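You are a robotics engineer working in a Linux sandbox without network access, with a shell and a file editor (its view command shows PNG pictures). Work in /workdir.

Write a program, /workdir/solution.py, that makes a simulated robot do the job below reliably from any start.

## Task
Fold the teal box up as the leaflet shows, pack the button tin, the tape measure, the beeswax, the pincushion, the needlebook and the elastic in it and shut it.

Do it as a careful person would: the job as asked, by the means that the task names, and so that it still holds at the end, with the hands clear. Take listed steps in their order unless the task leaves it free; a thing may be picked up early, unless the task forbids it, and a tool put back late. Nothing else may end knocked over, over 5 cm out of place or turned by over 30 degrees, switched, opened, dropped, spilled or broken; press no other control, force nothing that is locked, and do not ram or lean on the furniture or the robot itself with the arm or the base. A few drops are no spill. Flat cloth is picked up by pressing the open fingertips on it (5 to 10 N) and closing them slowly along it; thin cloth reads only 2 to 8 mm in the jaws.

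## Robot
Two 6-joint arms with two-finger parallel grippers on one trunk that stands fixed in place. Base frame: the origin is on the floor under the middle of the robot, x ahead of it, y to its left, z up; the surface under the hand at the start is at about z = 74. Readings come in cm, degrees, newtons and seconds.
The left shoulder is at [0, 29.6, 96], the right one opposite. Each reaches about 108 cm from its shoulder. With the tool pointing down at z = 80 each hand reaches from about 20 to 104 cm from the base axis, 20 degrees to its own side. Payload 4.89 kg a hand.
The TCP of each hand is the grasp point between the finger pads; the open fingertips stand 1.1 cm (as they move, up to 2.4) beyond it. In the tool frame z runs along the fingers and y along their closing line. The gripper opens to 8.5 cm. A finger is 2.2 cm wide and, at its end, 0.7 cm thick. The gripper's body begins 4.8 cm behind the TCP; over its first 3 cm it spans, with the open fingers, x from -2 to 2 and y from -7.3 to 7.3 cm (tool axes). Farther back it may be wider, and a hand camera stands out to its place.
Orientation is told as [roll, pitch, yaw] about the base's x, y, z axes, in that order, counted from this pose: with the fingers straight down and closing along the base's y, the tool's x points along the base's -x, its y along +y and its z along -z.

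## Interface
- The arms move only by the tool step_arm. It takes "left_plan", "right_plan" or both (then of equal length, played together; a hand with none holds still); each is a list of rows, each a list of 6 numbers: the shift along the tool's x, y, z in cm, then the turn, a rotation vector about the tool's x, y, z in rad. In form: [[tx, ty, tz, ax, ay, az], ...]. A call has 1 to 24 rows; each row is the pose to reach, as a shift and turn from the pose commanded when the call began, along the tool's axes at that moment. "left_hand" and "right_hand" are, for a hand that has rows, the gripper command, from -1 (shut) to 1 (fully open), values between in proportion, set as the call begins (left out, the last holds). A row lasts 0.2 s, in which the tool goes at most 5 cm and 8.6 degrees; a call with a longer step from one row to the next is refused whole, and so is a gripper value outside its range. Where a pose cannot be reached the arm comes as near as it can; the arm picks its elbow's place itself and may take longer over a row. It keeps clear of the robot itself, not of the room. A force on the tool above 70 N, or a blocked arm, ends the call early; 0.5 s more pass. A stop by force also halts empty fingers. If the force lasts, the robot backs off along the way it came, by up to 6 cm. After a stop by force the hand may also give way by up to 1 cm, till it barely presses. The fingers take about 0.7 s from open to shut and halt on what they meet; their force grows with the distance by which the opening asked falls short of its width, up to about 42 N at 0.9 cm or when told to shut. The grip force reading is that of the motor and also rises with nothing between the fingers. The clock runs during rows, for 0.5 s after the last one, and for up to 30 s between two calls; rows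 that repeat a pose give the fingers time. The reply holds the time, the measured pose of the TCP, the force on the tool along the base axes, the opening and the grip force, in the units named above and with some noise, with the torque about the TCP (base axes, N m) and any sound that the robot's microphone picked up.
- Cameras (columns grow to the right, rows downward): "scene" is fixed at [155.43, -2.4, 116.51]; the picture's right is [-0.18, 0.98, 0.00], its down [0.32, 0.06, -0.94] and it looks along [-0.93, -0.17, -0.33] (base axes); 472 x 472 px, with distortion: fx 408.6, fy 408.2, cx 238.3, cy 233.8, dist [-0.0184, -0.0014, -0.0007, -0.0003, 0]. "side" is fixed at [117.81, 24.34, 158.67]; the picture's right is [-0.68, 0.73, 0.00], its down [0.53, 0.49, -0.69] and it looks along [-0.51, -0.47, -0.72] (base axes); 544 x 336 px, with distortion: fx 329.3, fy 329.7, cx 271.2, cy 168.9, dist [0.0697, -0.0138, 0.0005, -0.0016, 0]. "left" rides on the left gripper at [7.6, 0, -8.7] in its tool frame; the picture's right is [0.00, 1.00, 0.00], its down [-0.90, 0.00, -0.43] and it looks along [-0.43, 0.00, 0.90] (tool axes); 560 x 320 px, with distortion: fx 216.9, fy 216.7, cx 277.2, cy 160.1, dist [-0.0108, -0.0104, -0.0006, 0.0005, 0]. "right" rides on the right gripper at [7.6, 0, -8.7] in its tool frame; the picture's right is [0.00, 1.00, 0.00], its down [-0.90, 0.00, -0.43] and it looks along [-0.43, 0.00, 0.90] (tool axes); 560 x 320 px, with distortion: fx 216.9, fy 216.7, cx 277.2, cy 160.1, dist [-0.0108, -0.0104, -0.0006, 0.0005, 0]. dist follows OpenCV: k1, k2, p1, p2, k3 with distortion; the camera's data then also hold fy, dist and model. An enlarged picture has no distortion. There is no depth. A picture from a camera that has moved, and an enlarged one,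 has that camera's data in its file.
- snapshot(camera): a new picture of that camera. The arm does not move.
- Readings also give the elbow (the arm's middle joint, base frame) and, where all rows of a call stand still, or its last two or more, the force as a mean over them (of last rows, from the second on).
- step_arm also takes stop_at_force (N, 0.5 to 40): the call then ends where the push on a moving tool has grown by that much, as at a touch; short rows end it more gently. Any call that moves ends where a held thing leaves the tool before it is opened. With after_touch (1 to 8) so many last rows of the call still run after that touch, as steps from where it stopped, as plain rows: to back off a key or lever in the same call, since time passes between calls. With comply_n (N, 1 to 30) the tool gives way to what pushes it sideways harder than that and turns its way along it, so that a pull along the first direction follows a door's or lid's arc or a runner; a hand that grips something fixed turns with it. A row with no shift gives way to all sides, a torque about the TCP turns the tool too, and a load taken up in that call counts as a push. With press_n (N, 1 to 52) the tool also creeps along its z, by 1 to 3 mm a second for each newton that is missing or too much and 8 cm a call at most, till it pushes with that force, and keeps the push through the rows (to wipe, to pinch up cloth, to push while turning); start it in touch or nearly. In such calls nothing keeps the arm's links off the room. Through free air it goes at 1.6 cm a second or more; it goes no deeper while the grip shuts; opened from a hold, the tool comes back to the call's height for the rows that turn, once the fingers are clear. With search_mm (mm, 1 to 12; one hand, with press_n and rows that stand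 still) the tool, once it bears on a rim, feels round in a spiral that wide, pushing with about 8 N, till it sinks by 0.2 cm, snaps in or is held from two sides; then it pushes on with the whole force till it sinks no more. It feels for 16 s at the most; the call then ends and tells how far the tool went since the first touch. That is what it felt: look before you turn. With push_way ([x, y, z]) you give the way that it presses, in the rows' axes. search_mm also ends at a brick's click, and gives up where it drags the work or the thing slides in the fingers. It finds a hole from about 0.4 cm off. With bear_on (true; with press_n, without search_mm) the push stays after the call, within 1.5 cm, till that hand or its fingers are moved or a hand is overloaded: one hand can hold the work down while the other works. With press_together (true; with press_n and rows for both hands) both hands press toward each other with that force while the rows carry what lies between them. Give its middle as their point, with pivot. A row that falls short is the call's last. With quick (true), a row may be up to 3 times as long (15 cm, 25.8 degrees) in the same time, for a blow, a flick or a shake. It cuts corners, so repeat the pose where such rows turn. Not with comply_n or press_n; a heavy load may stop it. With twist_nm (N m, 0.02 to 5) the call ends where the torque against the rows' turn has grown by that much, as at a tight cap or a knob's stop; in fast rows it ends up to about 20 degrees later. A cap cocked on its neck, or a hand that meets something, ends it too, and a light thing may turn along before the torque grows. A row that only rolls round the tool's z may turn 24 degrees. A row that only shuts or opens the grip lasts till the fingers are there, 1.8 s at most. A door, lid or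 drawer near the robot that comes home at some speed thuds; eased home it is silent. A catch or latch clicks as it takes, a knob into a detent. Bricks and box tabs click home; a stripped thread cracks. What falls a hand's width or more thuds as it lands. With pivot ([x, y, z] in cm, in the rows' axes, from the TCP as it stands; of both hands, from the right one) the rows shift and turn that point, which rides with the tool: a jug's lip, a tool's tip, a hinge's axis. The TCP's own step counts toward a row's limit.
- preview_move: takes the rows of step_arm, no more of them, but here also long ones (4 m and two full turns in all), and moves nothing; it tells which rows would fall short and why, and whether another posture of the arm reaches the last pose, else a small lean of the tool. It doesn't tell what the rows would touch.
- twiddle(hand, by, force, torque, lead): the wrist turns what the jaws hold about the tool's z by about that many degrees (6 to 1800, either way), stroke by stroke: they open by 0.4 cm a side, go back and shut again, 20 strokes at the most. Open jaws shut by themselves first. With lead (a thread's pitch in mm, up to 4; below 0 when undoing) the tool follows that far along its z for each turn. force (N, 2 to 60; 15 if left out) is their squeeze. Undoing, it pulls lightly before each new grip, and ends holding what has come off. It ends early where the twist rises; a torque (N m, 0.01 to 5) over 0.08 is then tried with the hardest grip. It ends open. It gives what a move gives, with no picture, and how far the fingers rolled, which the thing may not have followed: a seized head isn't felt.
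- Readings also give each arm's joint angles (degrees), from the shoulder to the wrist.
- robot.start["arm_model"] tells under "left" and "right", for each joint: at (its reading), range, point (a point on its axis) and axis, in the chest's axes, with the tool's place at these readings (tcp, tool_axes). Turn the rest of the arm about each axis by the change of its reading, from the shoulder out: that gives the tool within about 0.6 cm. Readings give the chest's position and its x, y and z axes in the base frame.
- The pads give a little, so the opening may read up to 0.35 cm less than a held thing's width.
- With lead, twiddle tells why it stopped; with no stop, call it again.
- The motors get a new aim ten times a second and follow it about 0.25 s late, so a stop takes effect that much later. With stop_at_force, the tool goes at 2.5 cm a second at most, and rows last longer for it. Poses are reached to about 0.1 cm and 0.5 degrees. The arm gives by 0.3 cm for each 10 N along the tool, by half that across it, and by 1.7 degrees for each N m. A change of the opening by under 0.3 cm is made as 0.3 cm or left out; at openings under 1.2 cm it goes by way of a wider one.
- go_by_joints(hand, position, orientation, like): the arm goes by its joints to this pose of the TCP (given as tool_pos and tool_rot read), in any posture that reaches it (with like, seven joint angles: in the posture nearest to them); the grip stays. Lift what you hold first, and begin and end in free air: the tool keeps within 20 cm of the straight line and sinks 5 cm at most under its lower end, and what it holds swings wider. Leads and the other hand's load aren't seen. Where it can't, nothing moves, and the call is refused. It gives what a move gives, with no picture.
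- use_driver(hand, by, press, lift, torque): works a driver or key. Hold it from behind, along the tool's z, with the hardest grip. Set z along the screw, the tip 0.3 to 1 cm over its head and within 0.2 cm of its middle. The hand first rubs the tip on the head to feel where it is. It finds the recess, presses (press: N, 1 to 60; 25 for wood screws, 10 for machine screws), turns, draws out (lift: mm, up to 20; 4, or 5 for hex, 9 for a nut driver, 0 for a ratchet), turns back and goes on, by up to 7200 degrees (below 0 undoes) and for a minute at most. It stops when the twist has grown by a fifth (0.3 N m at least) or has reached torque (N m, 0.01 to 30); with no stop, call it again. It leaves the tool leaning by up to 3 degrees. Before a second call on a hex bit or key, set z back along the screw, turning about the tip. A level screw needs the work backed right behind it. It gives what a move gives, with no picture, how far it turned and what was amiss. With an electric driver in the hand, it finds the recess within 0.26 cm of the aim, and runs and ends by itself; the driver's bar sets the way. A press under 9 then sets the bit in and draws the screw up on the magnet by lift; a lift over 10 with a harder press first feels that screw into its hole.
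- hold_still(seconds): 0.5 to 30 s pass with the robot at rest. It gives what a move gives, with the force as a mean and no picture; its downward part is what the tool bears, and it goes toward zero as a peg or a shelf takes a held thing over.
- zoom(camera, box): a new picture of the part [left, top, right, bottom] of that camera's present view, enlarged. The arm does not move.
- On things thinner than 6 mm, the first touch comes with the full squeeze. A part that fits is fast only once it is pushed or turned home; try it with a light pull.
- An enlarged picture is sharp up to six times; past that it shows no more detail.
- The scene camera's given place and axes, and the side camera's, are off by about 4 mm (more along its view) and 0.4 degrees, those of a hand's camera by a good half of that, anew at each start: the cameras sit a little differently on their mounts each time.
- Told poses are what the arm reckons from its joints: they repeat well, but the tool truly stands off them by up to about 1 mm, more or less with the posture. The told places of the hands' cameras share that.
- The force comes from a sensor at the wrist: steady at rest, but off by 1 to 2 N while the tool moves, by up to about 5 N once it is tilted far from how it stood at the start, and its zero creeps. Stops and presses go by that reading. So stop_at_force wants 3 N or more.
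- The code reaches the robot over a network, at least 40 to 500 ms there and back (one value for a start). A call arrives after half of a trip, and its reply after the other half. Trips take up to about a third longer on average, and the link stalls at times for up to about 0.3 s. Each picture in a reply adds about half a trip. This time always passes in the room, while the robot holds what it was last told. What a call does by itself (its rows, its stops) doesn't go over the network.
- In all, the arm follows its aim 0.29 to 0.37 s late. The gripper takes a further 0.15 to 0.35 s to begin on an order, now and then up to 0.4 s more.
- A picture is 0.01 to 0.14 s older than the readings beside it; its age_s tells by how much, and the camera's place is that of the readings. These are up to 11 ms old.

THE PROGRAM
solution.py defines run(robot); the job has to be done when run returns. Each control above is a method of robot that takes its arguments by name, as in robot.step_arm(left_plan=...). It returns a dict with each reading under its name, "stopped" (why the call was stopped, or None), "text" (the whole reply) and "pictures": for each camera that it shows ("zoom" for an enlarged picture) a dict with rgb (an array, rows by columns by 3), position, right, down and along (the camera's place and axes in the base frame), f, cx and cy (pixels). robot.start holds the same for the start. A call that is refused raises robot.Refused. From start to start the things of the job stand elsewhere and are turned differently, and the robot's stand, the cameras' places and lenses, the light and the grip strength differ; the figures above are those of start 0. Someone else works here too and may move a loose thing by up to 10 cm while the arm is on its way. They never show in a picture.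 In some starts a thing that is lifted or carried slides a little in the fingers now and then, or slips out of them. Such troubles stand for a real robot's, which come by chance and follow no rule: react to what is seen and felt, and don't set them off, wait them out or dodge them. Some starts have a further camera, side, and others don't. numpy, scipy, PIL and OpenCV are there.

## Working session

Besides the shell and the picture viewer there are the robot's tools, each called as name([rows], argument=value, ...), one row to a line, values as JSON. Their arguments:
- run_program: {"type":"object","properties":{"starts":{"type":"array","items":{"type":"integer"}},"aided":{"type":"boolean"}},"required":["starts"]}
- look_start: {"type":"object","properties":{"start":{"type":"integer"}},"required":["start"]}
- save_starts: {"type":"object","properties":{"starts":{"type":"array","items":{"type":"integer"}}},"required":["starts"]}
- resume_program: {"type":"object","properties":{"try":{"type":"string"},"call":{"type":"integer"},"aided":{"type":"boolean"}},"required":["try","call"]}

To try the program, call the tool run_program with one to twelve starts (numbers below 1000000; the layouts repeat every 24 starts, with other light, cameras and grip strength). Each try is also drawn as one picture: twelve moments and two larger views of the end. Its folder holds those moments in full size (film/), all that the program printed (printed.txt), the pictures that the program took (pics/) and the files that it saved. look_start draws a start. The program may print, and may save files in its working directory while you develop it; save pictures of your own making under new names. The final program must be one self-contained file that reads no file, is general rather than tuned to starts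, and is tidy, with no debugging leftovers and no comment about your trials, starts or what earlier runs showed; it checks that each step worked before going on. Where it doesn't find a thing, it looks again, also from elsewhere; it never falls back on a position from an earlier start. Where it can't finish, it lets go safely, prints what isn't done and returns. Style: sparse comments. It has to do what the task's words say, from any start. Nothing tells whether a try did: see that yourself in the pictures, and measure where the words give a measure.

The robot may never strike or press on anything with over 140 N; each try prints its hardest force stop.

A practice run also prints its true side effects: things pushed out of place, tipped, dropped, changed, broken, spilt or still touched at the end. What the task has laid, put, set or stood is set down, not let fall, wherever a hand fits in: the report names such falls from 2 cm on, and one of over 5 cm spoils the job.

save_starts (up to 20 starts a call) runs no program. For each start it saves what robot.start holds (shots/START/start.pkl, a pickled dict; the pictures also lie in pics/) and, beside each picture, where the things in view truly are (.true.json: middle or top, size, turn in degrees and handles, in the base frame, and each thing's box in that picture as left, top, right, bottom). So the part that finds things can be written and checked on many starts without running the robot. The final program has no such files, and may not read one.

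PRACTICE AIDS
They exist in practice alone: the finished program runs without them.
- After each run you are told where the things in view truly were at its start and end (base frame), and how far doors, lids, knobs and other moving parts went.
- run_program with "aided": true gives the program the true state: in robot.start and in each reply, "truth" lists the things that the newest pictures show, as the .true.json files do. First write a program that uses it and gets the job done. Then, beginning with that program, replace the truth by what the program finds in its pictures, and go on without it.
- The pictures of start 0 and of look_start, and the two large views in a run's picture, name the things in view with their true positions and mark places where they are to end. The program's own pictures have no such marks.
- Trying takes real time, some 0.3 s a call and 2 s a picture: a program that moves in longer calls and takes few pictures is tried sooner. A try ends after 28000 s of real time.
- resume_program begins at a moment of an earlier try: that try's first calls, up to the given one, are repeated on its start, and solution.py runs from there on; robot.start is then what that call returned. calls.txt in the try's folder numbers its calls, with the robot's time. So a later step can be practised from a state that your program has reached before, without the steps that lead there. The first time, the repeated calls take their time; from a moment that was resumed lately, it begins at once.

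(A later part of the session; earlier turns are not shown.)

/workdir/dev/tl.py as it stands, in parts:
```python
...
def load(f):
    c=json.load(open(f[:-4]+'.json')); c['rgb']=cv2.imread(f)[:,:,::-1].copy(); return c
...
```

View /workdir/dev/a.png

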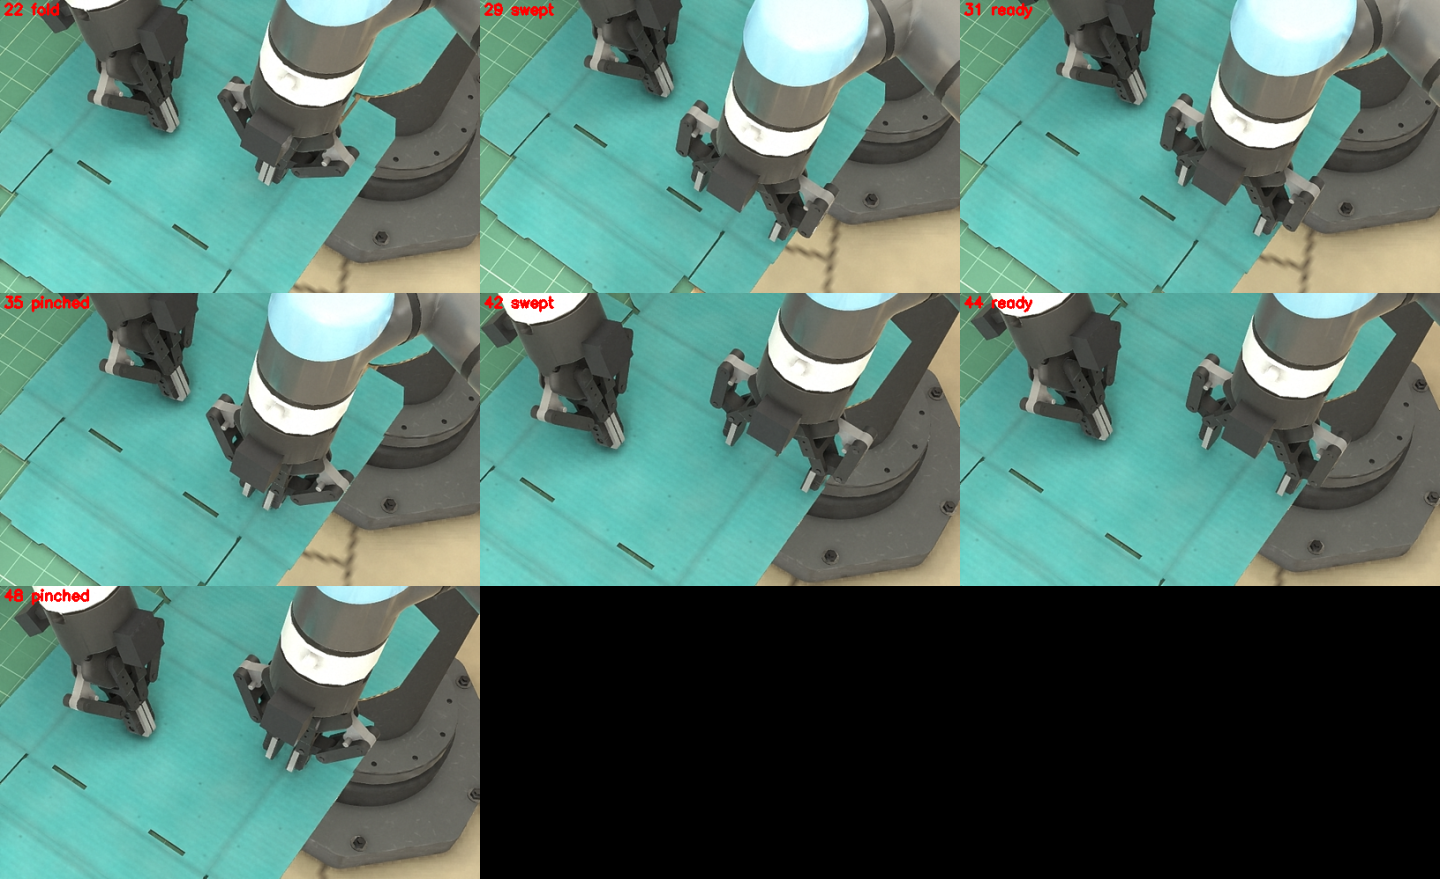

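```bash
cd /workdir && ls && ls dev runs && cat mk.sh vw.sh && cat dev/core.py
```

```text
__pycache__
dev
mk.sh
pics
runs
shots
solution.py
start0
vw.sh
dev:
a.png
b.png
core.py
dbg.py
e1.py
e2.py
e3.py
e4.py
geo.py
l1.png
l2.png
lib.py
m0.png
m1.png
mont.py
ops.py
room.py
tl.py
x1.py

runs:
002_start1
004_start14
005_start14
006_start14
007_start5
008_start18
009_start18
010_start18
011_start18
012_start18
013_start14
#!/bin/bash
cd /workdir; cat dev/core.py dev/ops.py dev/dbg.py dev/$1.py > solution.py; python3 -m py_compile solution.py
#!/bin/bash
# montage of the latest run's v*.png : vw.sh cols width [first last]
cd /workdir; python3 - "$@" <<'P'
import sys; sys.path.insert(0,'dev')
from tl import *
d=sorted(glob.glob('runs/*'))[-1]; F=sorted(glob.glob(d+'/v*.png')); a=[int(x) for x in sys.argv[1:]]
if len(a)>2: F=[f for f in F if a[2]<=int(f[-7:-4])<=a[3]]
mont([cv2.imread(f) for f in F],a[0],'dev/a.png',a[1])
P
import cv2
import numpy as np
from scipy.spatial.transform import Rotation

HANDS = ('left', 'right')
OTHER = {'left': 'right', 'right': 'left'}
EX, EY, EZ = np.eye(3)
DOWN = np.diag([-1.0, 1.0, -1.0])


class Trouble(Exception):
    pass


def sind(a):
    return np.sin(np.radians(a))


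def cosd(a):
    return np.cos(np.radians(a))


def turn(axis, degrees):
    return Rotation.from_rotvec(np.radians(degrees) * np.asarray(axis, float)).as_matrix()


def attitude(yaw=0.0, lean=0.0, toward=EY):
    """Fingers down, turned by yaw, with the wrist leaning toward a level direction."""
    return turn(np.cross(EZ, toward), lean) @ turn(EZ, yaw) @ DOWN


def tip_reach(width):
    """How far the fingertips stand beyond the TCP at an opening."""
    return float(np.interp(width, [0, 2, 4, 6, 7.5, 8.5], [2.35, 2.36, 2.19, 1.85, 1.45, 1.08]))


class Frame:
    def __init__(self, origin, yaw):
        self.origin, self.yaw = np.array(origin, float), float(yaw)
        self.axes = turn(EZ, yaw)

    def world(self, p):
        return self.origin + np.asarray(p, float) @ self.axes.T

    def local(self, p):
        return (np.asarray(p, float) - self.origin) @ self.axes

    def pose(self, point, R, offset=(0, 0, 2.35)):
        """The TCP pose that puts the tool's point `offset` at `point` with attitude R."""
        R = self.axes @ R
        return self.world(point) - R @ np.asarray(offset, float), R


class Arms:
    def __init__(self, robot):
        self.robot, self.reply = robot, robot.start
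        self.aim = {h: self.pose(h) for h in HANDS}
        self.sounds = ''

    def pose(self, hand):
        R = Rotation.from_euler('xyz', self.reply[hand + '_tool_rot'], degrees=True).as_matrix()
        return np.array(self.reply[hand + '_tool_pos'], float), R @ DOWN

    def tip(self, hand, offset=(0, 0, 2.35)):
        p, R = self.pose(hand)
        return p + R @ np.asarray(offset, float)

    def force(self, hand):
        return np.array(self.reply[hand + '_ft_force'], float)

    def width(self, hand):
        return self.reply[hand + '_grip_width']

    def rows(self, hand, way, step, swing):
        rows, (p, R) = [], self.aim[hand]
        for q, Q in way:
            w = Rotation.from_matrix(R.T @ Q).as_rotvec()
            n = max(1, int(np.ceil(max(np.linalg.norm(q - p) / step, np.degrees(np.linalg.norm(w)) / swing) - 1e-6)))
            rows += [(p + (q - p) * i / n, R @ Rotation.from_rotvec(w * i / n).as_matrix()) for i in range(1, n + 1)]
            p, R = q, Q
        return rows

    def move(self, ways, step=4.0, swing=7.5, rest=0, grip=None, **options):
        """Plays the ways (lists of TCP poses) of one or both hands; returns why it stopped early, or None."""
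        rows = {h: self.rows(h, way, step, swing) for h, way in ways.items()}
        count = max(map(len, rows.values())) + rest
        for h, width in (grip or {}).items():
            options[h + '_hand'] = float(np.clip(width / 4.25 - 1, -1, 1))
        for first in range(0, count, 24):
            plans = {}
            for h, r in rows.items():
                p, R = self.aim[h]
                part = [r[min(i, len(r) - 1)] for i in range(first, min(count, first + 24))]
                plans[h + '_plan'] = [np.r_[R.T @ (q - p), Rotation.from_matrix(R.T @ Q).as_rotvec()].tolist()
                                      for q, Q in part]
                self.aim[h] = part[-1]
            self.reply = self.robot.step_arm(**plans, **options)
            stopped = self.reply['stopped']
            if not stopped and 'out of reach' in self.reply['text']:
                stopped = 'out of reach'
            if stopped:
                for h in rows:
                    p, R = self.pose(h)
                    near = np.trace(R.T @ self.aim[h][1]) > 2.9995
                    self.aim[h] = p, self.aim[h][1] if near else R
                return stopped
        return None

    def go(self, hand, *way, grip=None, **options):
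        return self.move({hand: way or [self.aim[hand]]}, grip=None if grip is None else {hand: grip}, **options)

    def shifted(self, hand, by):
        p, R = self.aim[hand]
        return p + by, R

    def feel(self, hand, by, force=4.0, step=0.3):
        """Moves until a touch; says whether there was one."""
        return bool(self.go(hand, self.shifted(hand, by), step=step, stop_at_force=force))

    def wait(self, seconds):
        self.reply = self.robot.hold_still(seconds=seconds)
```

```bash
cd /workdir && cat dev/ops.py && cat dev/dbg.py && cat dev/x1.py && cat dev/tl.py
```

```text
CARD = 0.3
TIP = 2.35
OUTWARD = {'left': 1, 'right': -1}


class Job:
    def __init__(self, robot):
        self.robot, self.arms = robot, Arms(robot)
        self.box = None

    def travel(self, hand, pose, height=14.0, **options):
        """Up, across and down to a pose."""
        (p, R), (q, Q) = self.arms.aim[hand], pose
        z = self.box.origin[2] + height
        self.arms.go(hand, (np.r_[p[:2], max(z, p[2])], R), (np.r_[q[:2], max(z, q[2])], Q), pose, **options)

    def hold(self, hand, x, y, depth=1.2, lean=28.0, toward=None):
        """Presses the card down on the mat with shut fingers."""
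        s = OUTWARD[hand]
        R = attitude(-90 * s, lean, s * EY if toward is None else toward)
        self.travel(hand, self.box.pose([x, y, 2.0], R), grip=0)
        if not self.arms.feel(hand, -2.5 * EZ):
            raise Trouble('no card under the fingers')
        self.arms.go(hand, self.arms.shifted(hand, -depth * EZ), step=0.4)

    def lift_off(self, hand, by=3.0):
        self.arms.go(hand, self.arms.shifted(hand, by * EZ), step=1.5)

    def slide(self, goal, spots):
        arms = self.arms
        R = {h: attitude(0, 15, OUTWARD[h] * EY if h == 'left' else EY) for h in HANDS}
        for h in HANDS:
            self.travel(h, self.box.pose(np.r_[spots[h], 2.0], R[h]), grip=0)
        for h in HANDS:
            if not arms.feel(h, -2.5 * EZ):
                raise Trouble('no card under the fingers')
        arms.move({h: [arms.shifted(h, -0.35 * EZ)] for h in HANDS})
        grasp = {h: (self.box.local(arms.aim[h][0]), self.box.axes.T @ arms.aim[h][1]) for h in HANDS}
        frames = [Frame(self.box.origin + (goal.origin - self.box.origin) * t,
                        self.box.yaw + (goal.yaw - self.box.yaw) * t) for t in np.linspace(0, 1, 21)[1:]]
        arms.move({h: [f.pose(*grasp[h], (0, 0, 0)) for f in frames] for h in HANDS}, rest=2)
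        arms.move({h: [arms.shifted(h, 3 * EZ)] for h in HANDS}, step=1.5)
        self.box = goal

    def fold_flap(self, hand, hinge, out, length, angle, yaw=0.0, dwell=0.0):
        """Lifts a flat flap by its edge, then pushes it over to `angle` by its outer face."""
        arms, box = self.arms, self.box
        R = attitude(yaw)
        hinge = np.r_[hinge, 0.0]
        edge = np.array([0, 0, TIP]) - 0.6 * R.T @ out

        def at(u, v):
            return box.pose(hinge + u * out + v * EZ, R, edge)

        def push(a):
            r = length - 1.1
            if a < 90:
                return at(length * cosd(a) + 0.15 * sind(a), 0.15 + length * sind(a) - 1.1)
            return at(r * cosd(a) + 0.15 * sind(a), 0.15 + r * sind(a) - 0.15 * cosd(a))

        self.travel(hand, at(length + 1.0, 1.2), grip=0)
        arms.feel(hand, -1.7 * EZ, 3.5, 0.25); dbg(self, hand, 'mat')
        if not arms.feel(hand, -2.0 * box.axes @ out, 5.0, 0.25):
            raise Trouble('missed the edge of a flap')
        p = box.local(arms.tip(hand, edge)) - hinge
        u, v = p @ out, p[2] - 0.03; dbg(self, hand, 'edge %.2f %.2f' % (u - length, v))
        arms.go(hand, at(u - 0.6, v), step=0.2, rest=1); dbg(self, hand, 'preload')
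        arms.go(hand, *[at(u - length + (length - 0.6) * cosd(a), v + length * sind(a) - 0.25 * sind(a)) for a in range(4, 61, 4)], step=1); dbg(self, hand, 'arc')
        arms.go(hand, at(length * cosd(45) + 0.2, v + length * sind(45)), at(length + 0.8, length * sind(35)),
                at(length + 0.8, length * sind(28) - 1.0), step=0.8)
        arms.go(hand, *[push(a) for a in np.linspace(28, angle, 20)], step=1, rest=2); dbg(self, hand, 'fold', 1)
        if dwell:
            arms.wait(dwell)
        arms.go(hand, *[push(a) for a in np.linspace(angle, 60, 8)], at(length + 1.0, length * sind(60) - 1), step=1.5)

    def fold_ear(self, hand, side, end):
        """Sweeps an ear round with one finger and pinches it flat against its side wall."""
        arms, box = self.arms, self.box
        R, width = attitude(0), 7.0
        root = np.array([8.35 * end, 9.65 * side, 0.0])

        def at(along, inward, width=width):
            return box.pose(root + [end * along, -side * inward, 2.3], R, (0, 0, tip_reach(width)))

        def sweep(a):
            r = 4.2
            face = min(1.0, max(0.0, (a - 70) / 40))
            finger = np.array([r * cosd(a), r * sind(a)]) + np.array([1.1 * sind(a) if a > 20 else 0.0, 0]) * 1.0
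            inner = finger[1] - (0.75 * (1 - face))
            return at(finger[0], inner - width / 2)

        self.travel(hand, at(4.2, -width / 2 - 3.6), 11, grip=width)
        arms.go(hand, *[sweep(a) for a in np.linspace(0, 130, 22)], step=1, rest=1); dbg(self, hand, 'swept', 1)
        arms.go(hand, at(-3.6, -0.2), step=0.6, rest=1); dbg(self, hand, 'ready', 1)
        for w in (5.0, 3.0, 1.4):
            arms.go(hand, at(-3.6, w / 2 * 0 - 0.2 + (7 - w) / 5.6 * 0.6, w), grip=w, rest=3)
        dbg(self, hand, 'pinched', 1)
        arms.go(hand, at(-3.6, -0.2), grip=width, rest=3)
        self.lift_off(hand, 6)

np.set_printoptions(precision=2,suppress=True,linewidth=200)
class Spy:
    def __init__(s,robot,n0=0): s._r=robot; s.start=robot.start; s.n=n0; s.Refused=robot.Refused; s.cams=dict(robot.start.get('pictures',{})); s.th={}; s.last=None
    def __getattr__(s,name):
        f=getattr(s._r,name)
        def call(**k):
            r=f(**k); s.n+=1; s.last=r
            for t in r.get('truth') or []: s.th[t['name']]=t
            if name=='snapshot': s.cams[k['camera']]=r['pictures'][k['camera']]
            ex=[l for l in r['text'].split('\n') if l and not l.startswith(('clock','left_','right_','chest','left joints','right joints','hardest press','stops so far')) and 'as was asked' not in l]
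            if ex and name not in ('zoom','snapshot'): print(' !',s.n,str(ex)[:230])
            return r
        return call
def dproj(c,P):
    d=np.asarray(P,float)-c['position']; z=d@c['along']
    return np.array([c['f']*(d@c['right'])/z+c['cx'],c['f']*(d@c['down'])/z+c['cy']])
SHORT={'left side':'N','right side':'P','left front ear':'NF','right front ear':'PF','left back ear':'NB','right back ear':'PB','front wall':'FW','wall top':'WT','inner wall':'IW','back wall':'BW','lid':'LID','lid flap':'FL','left lid wing':'NW','right lid wing':'PW'}
def angles(r):
    d={SHORT[t['name'][9:]]:t['now'] for t in r.get('truth') or [] if 'now' in t and 'teal' in t['name']}
    return ' '.join('%s=%.0f'%(k,d[k]) for k in SHORT.values() if k in d and abs(d[k])>0.5)
def view(job,cam,P,rad,name):
    sp=job.robot
    if cam not in sp.cams: sp.snapshot(camera=cam)
    c=sp.cams[cam]; u,v=dproj(c,P); h,w=c['rgb'].shape[:2]
    a=c['f']*rad/((np.array(P)-c['position'])@c['along']); b=a*w/h
    r=sp.zoom(camera=cam,box=[int(x) for x in [max(0,u-b),max(0,v-a),min(w,u+b),min(h,v+a)]])
    im=r['pictures']['zoom']['rgb'][:,:,::-1].copy(); cv2.putText(im,'%d %s'%(sp.n,name),(4,16),0,.55,(0,0,255),2)
    cv2.imwrite('v%03d.png'%sp.n,im)
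    return r
LEVEL=[1]; CAM=['side']
def dbg(job,hand,tag,pic=0):
    a=job.arms; b=job.box; s=''
    if pic and pic<=LEVEL[0]:
        P=b.world([0,0,3])*0.4+0.6*a.tip(hand); P[2]=b.origin[2]+5
        s=angles(view(job,CAM[0],P,13,tag))
    if pic or LEVEL[0]>0: print(job.robot.n,hand[0],tag,'tip',b.local(a.tip(hand)),'F',(a.force(hand)@b.axes).round(1),'w',a.width(hand),s)
PIV={'left side':(0,-9.65),'right side':(0,9.65),'front wall':(8.65,0),'back wall':(-8.65,0)}
def truebox(job,cam='side'):
    r=job.robot.snapshot(camera=cam); T={t['name']:t for t in r['truth']}
    b=T['teal box']; c=np.array(b['centre']); yaw=b['yaw']-90
    A=[[0,0]];Q=[c[:2]]
    for n,p in PIV.items():
        if 'teal box '+n in T: A.append(p);Q.append(T['teal box '+n]['pivot'][:2])
    A=np.array(A,float);Q=np.array(Q); a=A-A.mean(0); q=Q-Q.mean(0)
    if len(A)>2: yaw=np.degrees(np.arctan2((a[:,0]*q[:,1]-a[:,1]*q[:,0]).sum(),(a*q).sum()))
    o=Q.mean(0)-turn(EZ,yaw)[:2,:2]@A.mean(0)
    job.box=Frame([o[0],o[1],74.07],yaw); print(job.robot.n,'BOX',o,'%.1f'%yaw,'tilt',b['tilt'],angles(r))
def run(robot):
    job=Job(Spy(robot)); arms=job.arms; truebox(job)
    arms.move({'right':[(np.array([70,-20,110.]),DOWN)],'left':[(np.array([45,10,105.]),DOWN)]})
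    job.slide(Frame([60,-6.5,74.07],0),{'left':[-20,0],'right':[11,0]}); truebox(job)
    job.travel('left',job.box.pose([0,22,12],attitude(0)))
    job.hold('right',0,-3); dbg(job,'right','hold')
    job.fold_flap('left',[0,9.65],EY,5.35,133); job.lift_off('left',5); truebox(job)
    job.fold_ear('left',1,1); truebox(job)
    job.fold_ear('left',1,-1); truebox(job)
import json,numpy as np,cv2,glob,pickle
def load(f):
    c=json.load(open(f[:-4]+'.json')); c['rgb']=cv2.imread(f)[:,:,::-1].copy(); return c
def project(c,P):
    P=np.asarray(P,float); d=P-np.array(c['position'])
    z=d@np.array(c['along']); x=d@np.array(c['right'])/z; y=d@np.array(c['down'])/z
    if c.get('dist') is not None:
        k1,k2,p1,p2,k3=c['dist']; r2=x*x+y*y; g=1+k1*r2+k2*r2*r2+k3*r2**3
        x,y=x*g+2*p1*x*y+p2*(r2+2*x*x),y*g+p1*(r2+2*y*y)+2*p2*x*y
    return np.stack([c['f']*x+c['cx'],c.get('fy',c['f'])*y+c['cy']],-1)
def ortho(c,ctr,yaw,xr,yr,z,s):
    X,Y=np.meshgrid(np.arange(xr[0],xr[1],1/s),np.arange(yr[1],yr[0],-1/s))
    a=np.radians(yaw)
    P=np.stack([ctr[0]+X*np.cos(a)-Y*np.sin(a),ctr[1]+X*np.sin(a)+Y*np.cos(a),X*0+z],-1)
    uv=project(c,P).astype(np.float32)
    return cv2.remap(c['rgb'],uv[...,0],uv[...,1],cv2.INTER_CUBIC)
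def mont(ims,n,out,w=None):
    ims=[i if w is None else cv2.resize(i,(w,int(i.shape[0]*w/i.shape[1])),interpolation=cv2.INTER_AREA) for i in ims]
    H=max(i.shape[0] for i in ims); W=max(i.shape[1] for i in ims)
    M=np.zeros((H*((len(ims)+n-1)//n),W*n,3),np.uint8)
    for k,i in enumerate(ims): M[k//n*H:k//n*H+i.shape[0],k%n*W:k%n*W+i.shape[1]]=i
    cv2.imwrite(out,M)
```

View /workdir/start0/pics/000_scene.png

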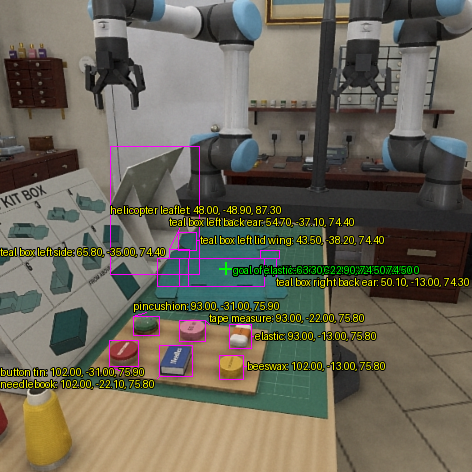

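View /workdir/start0/pics/000_side.png

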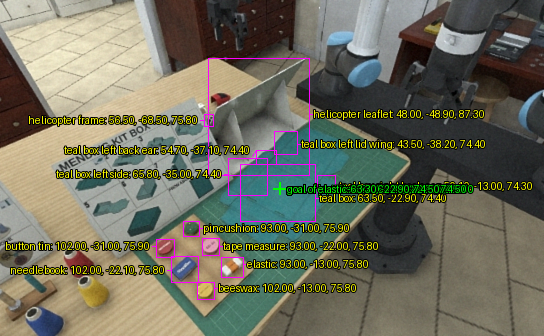

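View /workdir/dev/l1.png

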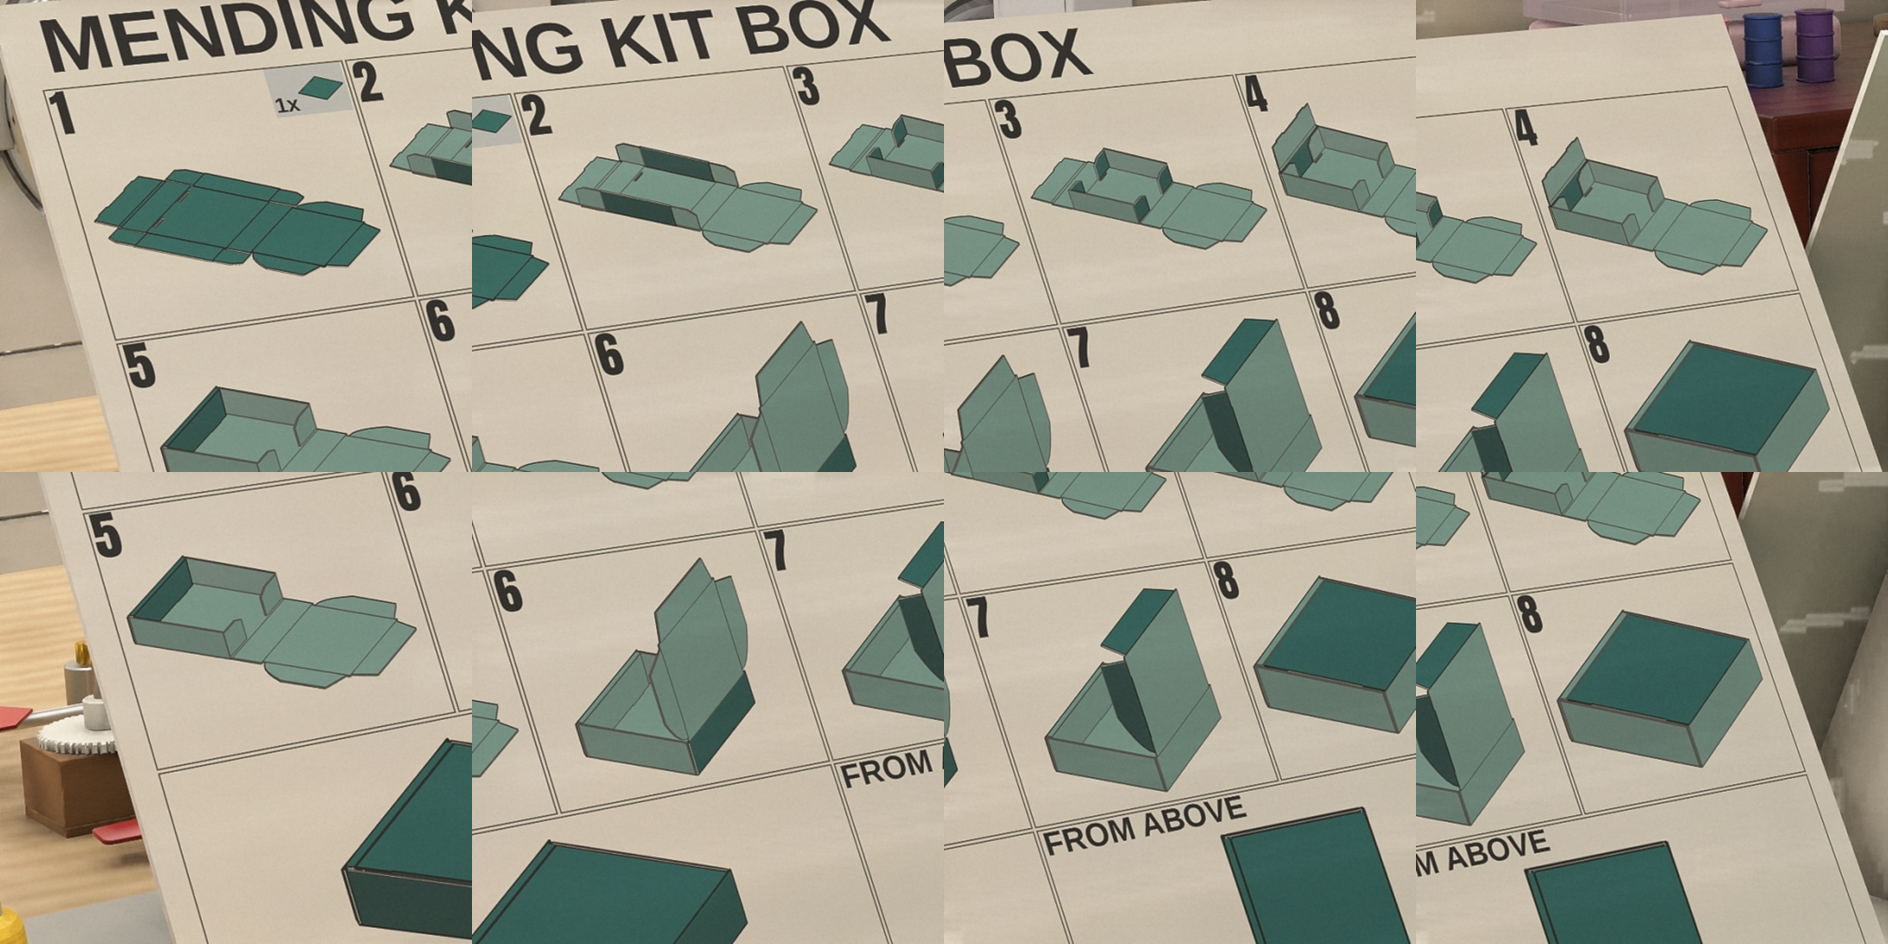

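```bash
cd /workdir && ls runs/013_start14 runs/013_start14/* | head -70; cat runs/013_start14/printed.txt; tail -20 runs/013_start14/calls.txt; python3 -c "
import json
for t in json.load(open('shots/14/pics/000_side.true.json')) if False else []: print(t)
"; ls shots/14 shots/14/pics
```

```text
runs/013_start14/calls.txt
runs/013_start14/film.png
runs/013_start14/printed.txt
runs/013_start14/solution.py
runs/013_start14/v022.png
runs/013_start14/v029.png
runs/013_start14/v031.png
runs/013_start14/v035.png
runs/013_start14/v042.png
runs/013_start14/v044.png
runs/013_start14/v048.png

runs/013_start14:
calls.txt
film
film.png
pics
printed.txt
solution.py
v022.png
v029.png
v031.png
v035.png
v042.png
v044.png
v048.png

runs/013_start14/film:
00_0s.png
01_7s.png
02_22s.png
03_30s.png
04_41s.png
05_47s.png
06_57s.png
07_66s.png
08_77s.png
09_85s.png
10_96s.png
11_96s.png

runs/013_start14/pics:
000_left.json
000_left.png
000_right.json
000_right.png
000_scene.json
000_scene.png
000_side.json
000_side.png
001_side.json
001_side.png
013_side.json
013_side.png
030_zoom.json
030_zoom.png
034_side.json
034_side.png
039_zoom.json
039_zoom.png
041_zoom.json
041_zoom.png
046_zoom.json
046_zoom.png
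050_side.json
050_side.png
055_zoom.json
055_zoom.png
057_zoom.json
057_zoom.png
1 BOX [ 64.03 -13.43] -11.7 tilt 0 
10 BOX [60.73 -7.6 ] -2.6 tilt 0 
14 r hold tip [-0.01 -3.03  0.85] F [-8.5 -0.3 30.2] w 0.0 
16 l mat tip [ 0.01 16.57 -0.42] F [0.1 0.2 0.5] w 0.0 
17 l edge 0.43 -0.41 tip [ 0.01 16.03 -0.38] F [ 0.1 -0.3  0.5] w 0.0 
18 l preload tip [ 0.01 15.59 -0.43] F [0.5 4.5 1.1] w 0.0 
19 l arc tip [ 0.07 13.01  3.92] F [-0.1 -0.2  0.2] w 0.0 
22 l fold tip [0.01 7.53 3.26] F [0.6 0.4 0.6] w 0.0 
25 BOX [60.74 -8.04] -2.5 tilt 0 
29 l swept tip [6.5  9.94 1.43] F [ 0.5 -0.1  0.7] w 7.1 
31 l ready tip [4.76 9.92 1.47] F [ 0.8 -0.7  0.9] w 7.1 
35 l pinched tip [4.79 9.31 2.26] F [-0.1  0.2  0.1] w 1.35 
38 BOX [60.74 -8.04] -2.5 tilt 0 
42 l swept tip [-6.45  9.95  1.46] F [-0.5  0.2  0.1] w 7.0 
44 l ready tip [-4.78  9.86  1.49] F [-0.2  0.3  0.1] w 7.0 
48 l pinched tip [-4.74  9.27  2.26] F [0.8 0.3 0.5] w 1.39 
51 BOX [60.74 -8.04] -2.5 tilt 0 
32 70.6 s step_arm
33 72.1 s step_arm
34 73.5 s step_arm
35 73.7 s zoom
36 75.8 s step_arm
37 77.3 s step_arm
38 77.4 s snapshot
39 79.7 s step_arm
40 85.2 s step_arm
41 86.0 s step_arm
42 86.1 s zoom
43 87.7 s step_arm
44 87.8 s zoom
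45 89.3 s step_arm
46 90.8 s step_arm
47 92.2 s step_arm
48 92.3 s zoom
49 94.5 s step_arm
50 95.9 s step_arm
51 96.0 s snapshot
shots/14:
pics
start.pkl

shots/14/pics:
000_left.json
000_left.png
000_left.true.json
000_right.json
000_right.png
000_right.true.json
000_scene.json
000_scene.png
000_scene.true.json
000_side.json
000_side.png
000_side.true.json
```

```bash
cd /workdir && cat dev/geo.py dev/room.py | head -90; python3 -c "
import pickle,json
s=pickle.load(open('shots/14/start.pkl','rb'))
print(s.keys()); 
for h in ('left','right'):
    m=s['arm_model'][h]
    print(h, m if not isinstance(m,dict) else {k:v for k,v in m.items() if k!='joints'})
    if isinstance(m,dict) and 'joints' in m:
        for j in m['joints']: print('  ',j)
print(s['text'][:1500])
"; python3 -c "
import json
for t in json.load(open('/workdir/shots/14/pics/000_side.true.json')): print(t)
" | cut -c1-420
```

```text
import json,glob,numpy as np,collections
acc=collections.defaultdict(list)
for s in range(24):
    th={}
    for f in glob.glob(f'shots/{s}/pics/*.true.json'):
        for t in json.load(open(f))['things']: th[t['name']]=t
    b=th['teal box']; a=np.radians(b['yaw']-90); c=np.array(b['centre'])
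    R=np.array([[np.cos(a),-np.sin(a),0],[np.sin(a),np.cos(a),0],[0,0,1]])
    for n,t in th.items():
        if 'moves' in t:
            acc[n].append(np.r_[R.T@(t['centre']-c),R.T@(t['pivot']-c),R.T@t['axis'],R.T@(t['handles'][0]-c) if 'handles' in t else [0,0,0],t['shut_open']])
        if 'inside' in n: acc[n].append(R.T@(t['top']-c))
np.set_printoptions(precision=2,suppress=True,linewidth=200)
for n,v in acc.items(): print(n,len(v),np.mean(v,0))
import sys; sys.path.insert(0,'dev')
from tl import *
# mat and table outline from the fixed cameras
ims=[]
for s,cam in [(2,'scene'),(7,'side'),(14,'side')]:
    d=pickle.load(open(f'shots/{s}/start.pkl','rb')); c=d['pictures'][cam]
    o=ortho(c,[0,0],0,[10,125],[-60,10],74.1,5)
    for x in range(10,125,10): cv2.putText(o,str(x),((x-10)*5,12),0,.4,(255,255,0)); cv2.line(o,((x-10)*5,0),((x-10)*5,350),(255,255,0),1)
    for y in range(-60,10,10): cv2.putText(o,str(y),(0,(10-y)*5),0,.4,(255,255,0)); cv2.line(o,(0,(10-y)*5),(575,(10-y)*5),(255,255,0),1)
    ims.append(o[:,:,::-1])
mont(ims,3,'dev/a.png')
dict_keys(['stopped', 'text', 'clock', 'left_tool_pos', 'left_tool_rot', 'left_ft_force', 'left_ft_torque', 'left_grip_width', 'left_gripper_force', 'left_joint angles', 'left_elbow', 'right_tool_pos', 'right_tool_rot', 'right_ft_force', 'right_ft_torque', 'right_grip_width', 'right_gripper_force', 'right_joint angles', 'right_elbow', 'chest position', 'chest axes', 'pictures', 'arm_model'])
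left {'at': [20.33, 11.22, 0.0, 79.59, 90.81, 89.99, 20.33], 'range': [[-170.0, 170.0], [-95.0, 112.0], [0.0, 0.0], [2.0, 164.0], [-66.0, 273.0], [-170.0, 170.0], [-175.0, 175.0]], 'point': [[6.0, 42.0, 0.0], [1.2, 29.06, 0.0], [1.2, 29.06, 0.0], [13.51, 38.47, 41.69], [50.26, 24.85, 41.14], [45.85, 12.94, 41.14], [55.23, 9.46, 31.14]], 'axis': [[0.0, 0.0, -1.0], [0.3475, 0.9377, 0.0], [0.0, 0.0, 0.0], [0.3475, 0.9377, 0.0], [-0.3475, -0.9377, 0.0], [0.9377, -0.3475, 0.0001], [-0.0001, 0.0002, 1.0]], 'slides': [False, False, False, False, False, False, False], 'tcp': [55.23, 9.46, 16.93], 'tool_axes': [[-1.0, 0.0002, -0.0001], [0.0001, 1.0, -0.0002], [0.0001, -0.0002, -1.0]]}
right {'at': [-21.58, -0.49, 0.0, 99.54, 99.04, 90.01, -21.57], 'range': [[-170.0, 170.0], [-95.0, 112.0], [0.0, 0.0], [2.0, 164.0], [-66.0, 273.0], [-170.0, 170.0], [-175.0, 175.0]], 'point': [[6.0, -42.0, 0.0], [11.08, -29.17, 0.0], [11.08, -29.17, 0.0], [5.92, -41.22, 42.5], [41.92, -55.46, 36.33], [46.59, -43.65, 36.33], [55.89, -47.32, 26.33]], 'axis': [[0.0, 0.0, 1.0], [0.3678, 0.9299, 0.0], [0.0, 0.0, 0.0], [0.3678, 0.9299, 0.0], [-0.3678, -0.9299, 0.0], [-0.9299, 0.3678, 0.0002], [-0.0002, -0.0001, -1.0]], 'slides': [False, False, False, False, False, False, False], 'tcp': [55.89, -47.33, 12.13], 'tool_axes': [[-1.0, 0.0002, 0.0002], [0.0002, 1.0, -0.0001], [-0.0002, -0.0001, -1.0]]}
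clock: 0.0
left_tool_pos: [55.23, 9.44, 112.95]
left_tool_rot: [0.0, 0.0, 0.0]
left_ft_force: [0.0, 0.0, 0.0]
left_ft_torque: [0.0, 0.0, 0.0]
left_grip_width: 8.51
left_gripper_force: 0.1
left_joint angles: [20.3, 11.2, 0.0, 79.6, 90.8, 90.0, 20.3]
left_elbow: [13.47, 38.5, 137.69]
right_tool_pos: [55.87, -47.33, 108.13]
right_tool_rot: [0.0, 0.0, 0.0]
right_ft_force: [0.0, 0.0, 0.0]
right_ft_torque: [0.0, 0.0, 0.0]
right_grip_width: 8.51
right_gripper_force: 0.0
right_joint angles: [-21.6, -0.5, 0.0, 99.5, 99.0, 90.0, -21.6]
right_elbow: [5.89, -41.19, 138.5]
chest position: [0.01, -0.02, 95.99]
chest axes: [[1.0, 0.0, 0.0], [0.0, 1.0, 0.0], [0.0, 0.0, 1.0]]
time_s
things
```

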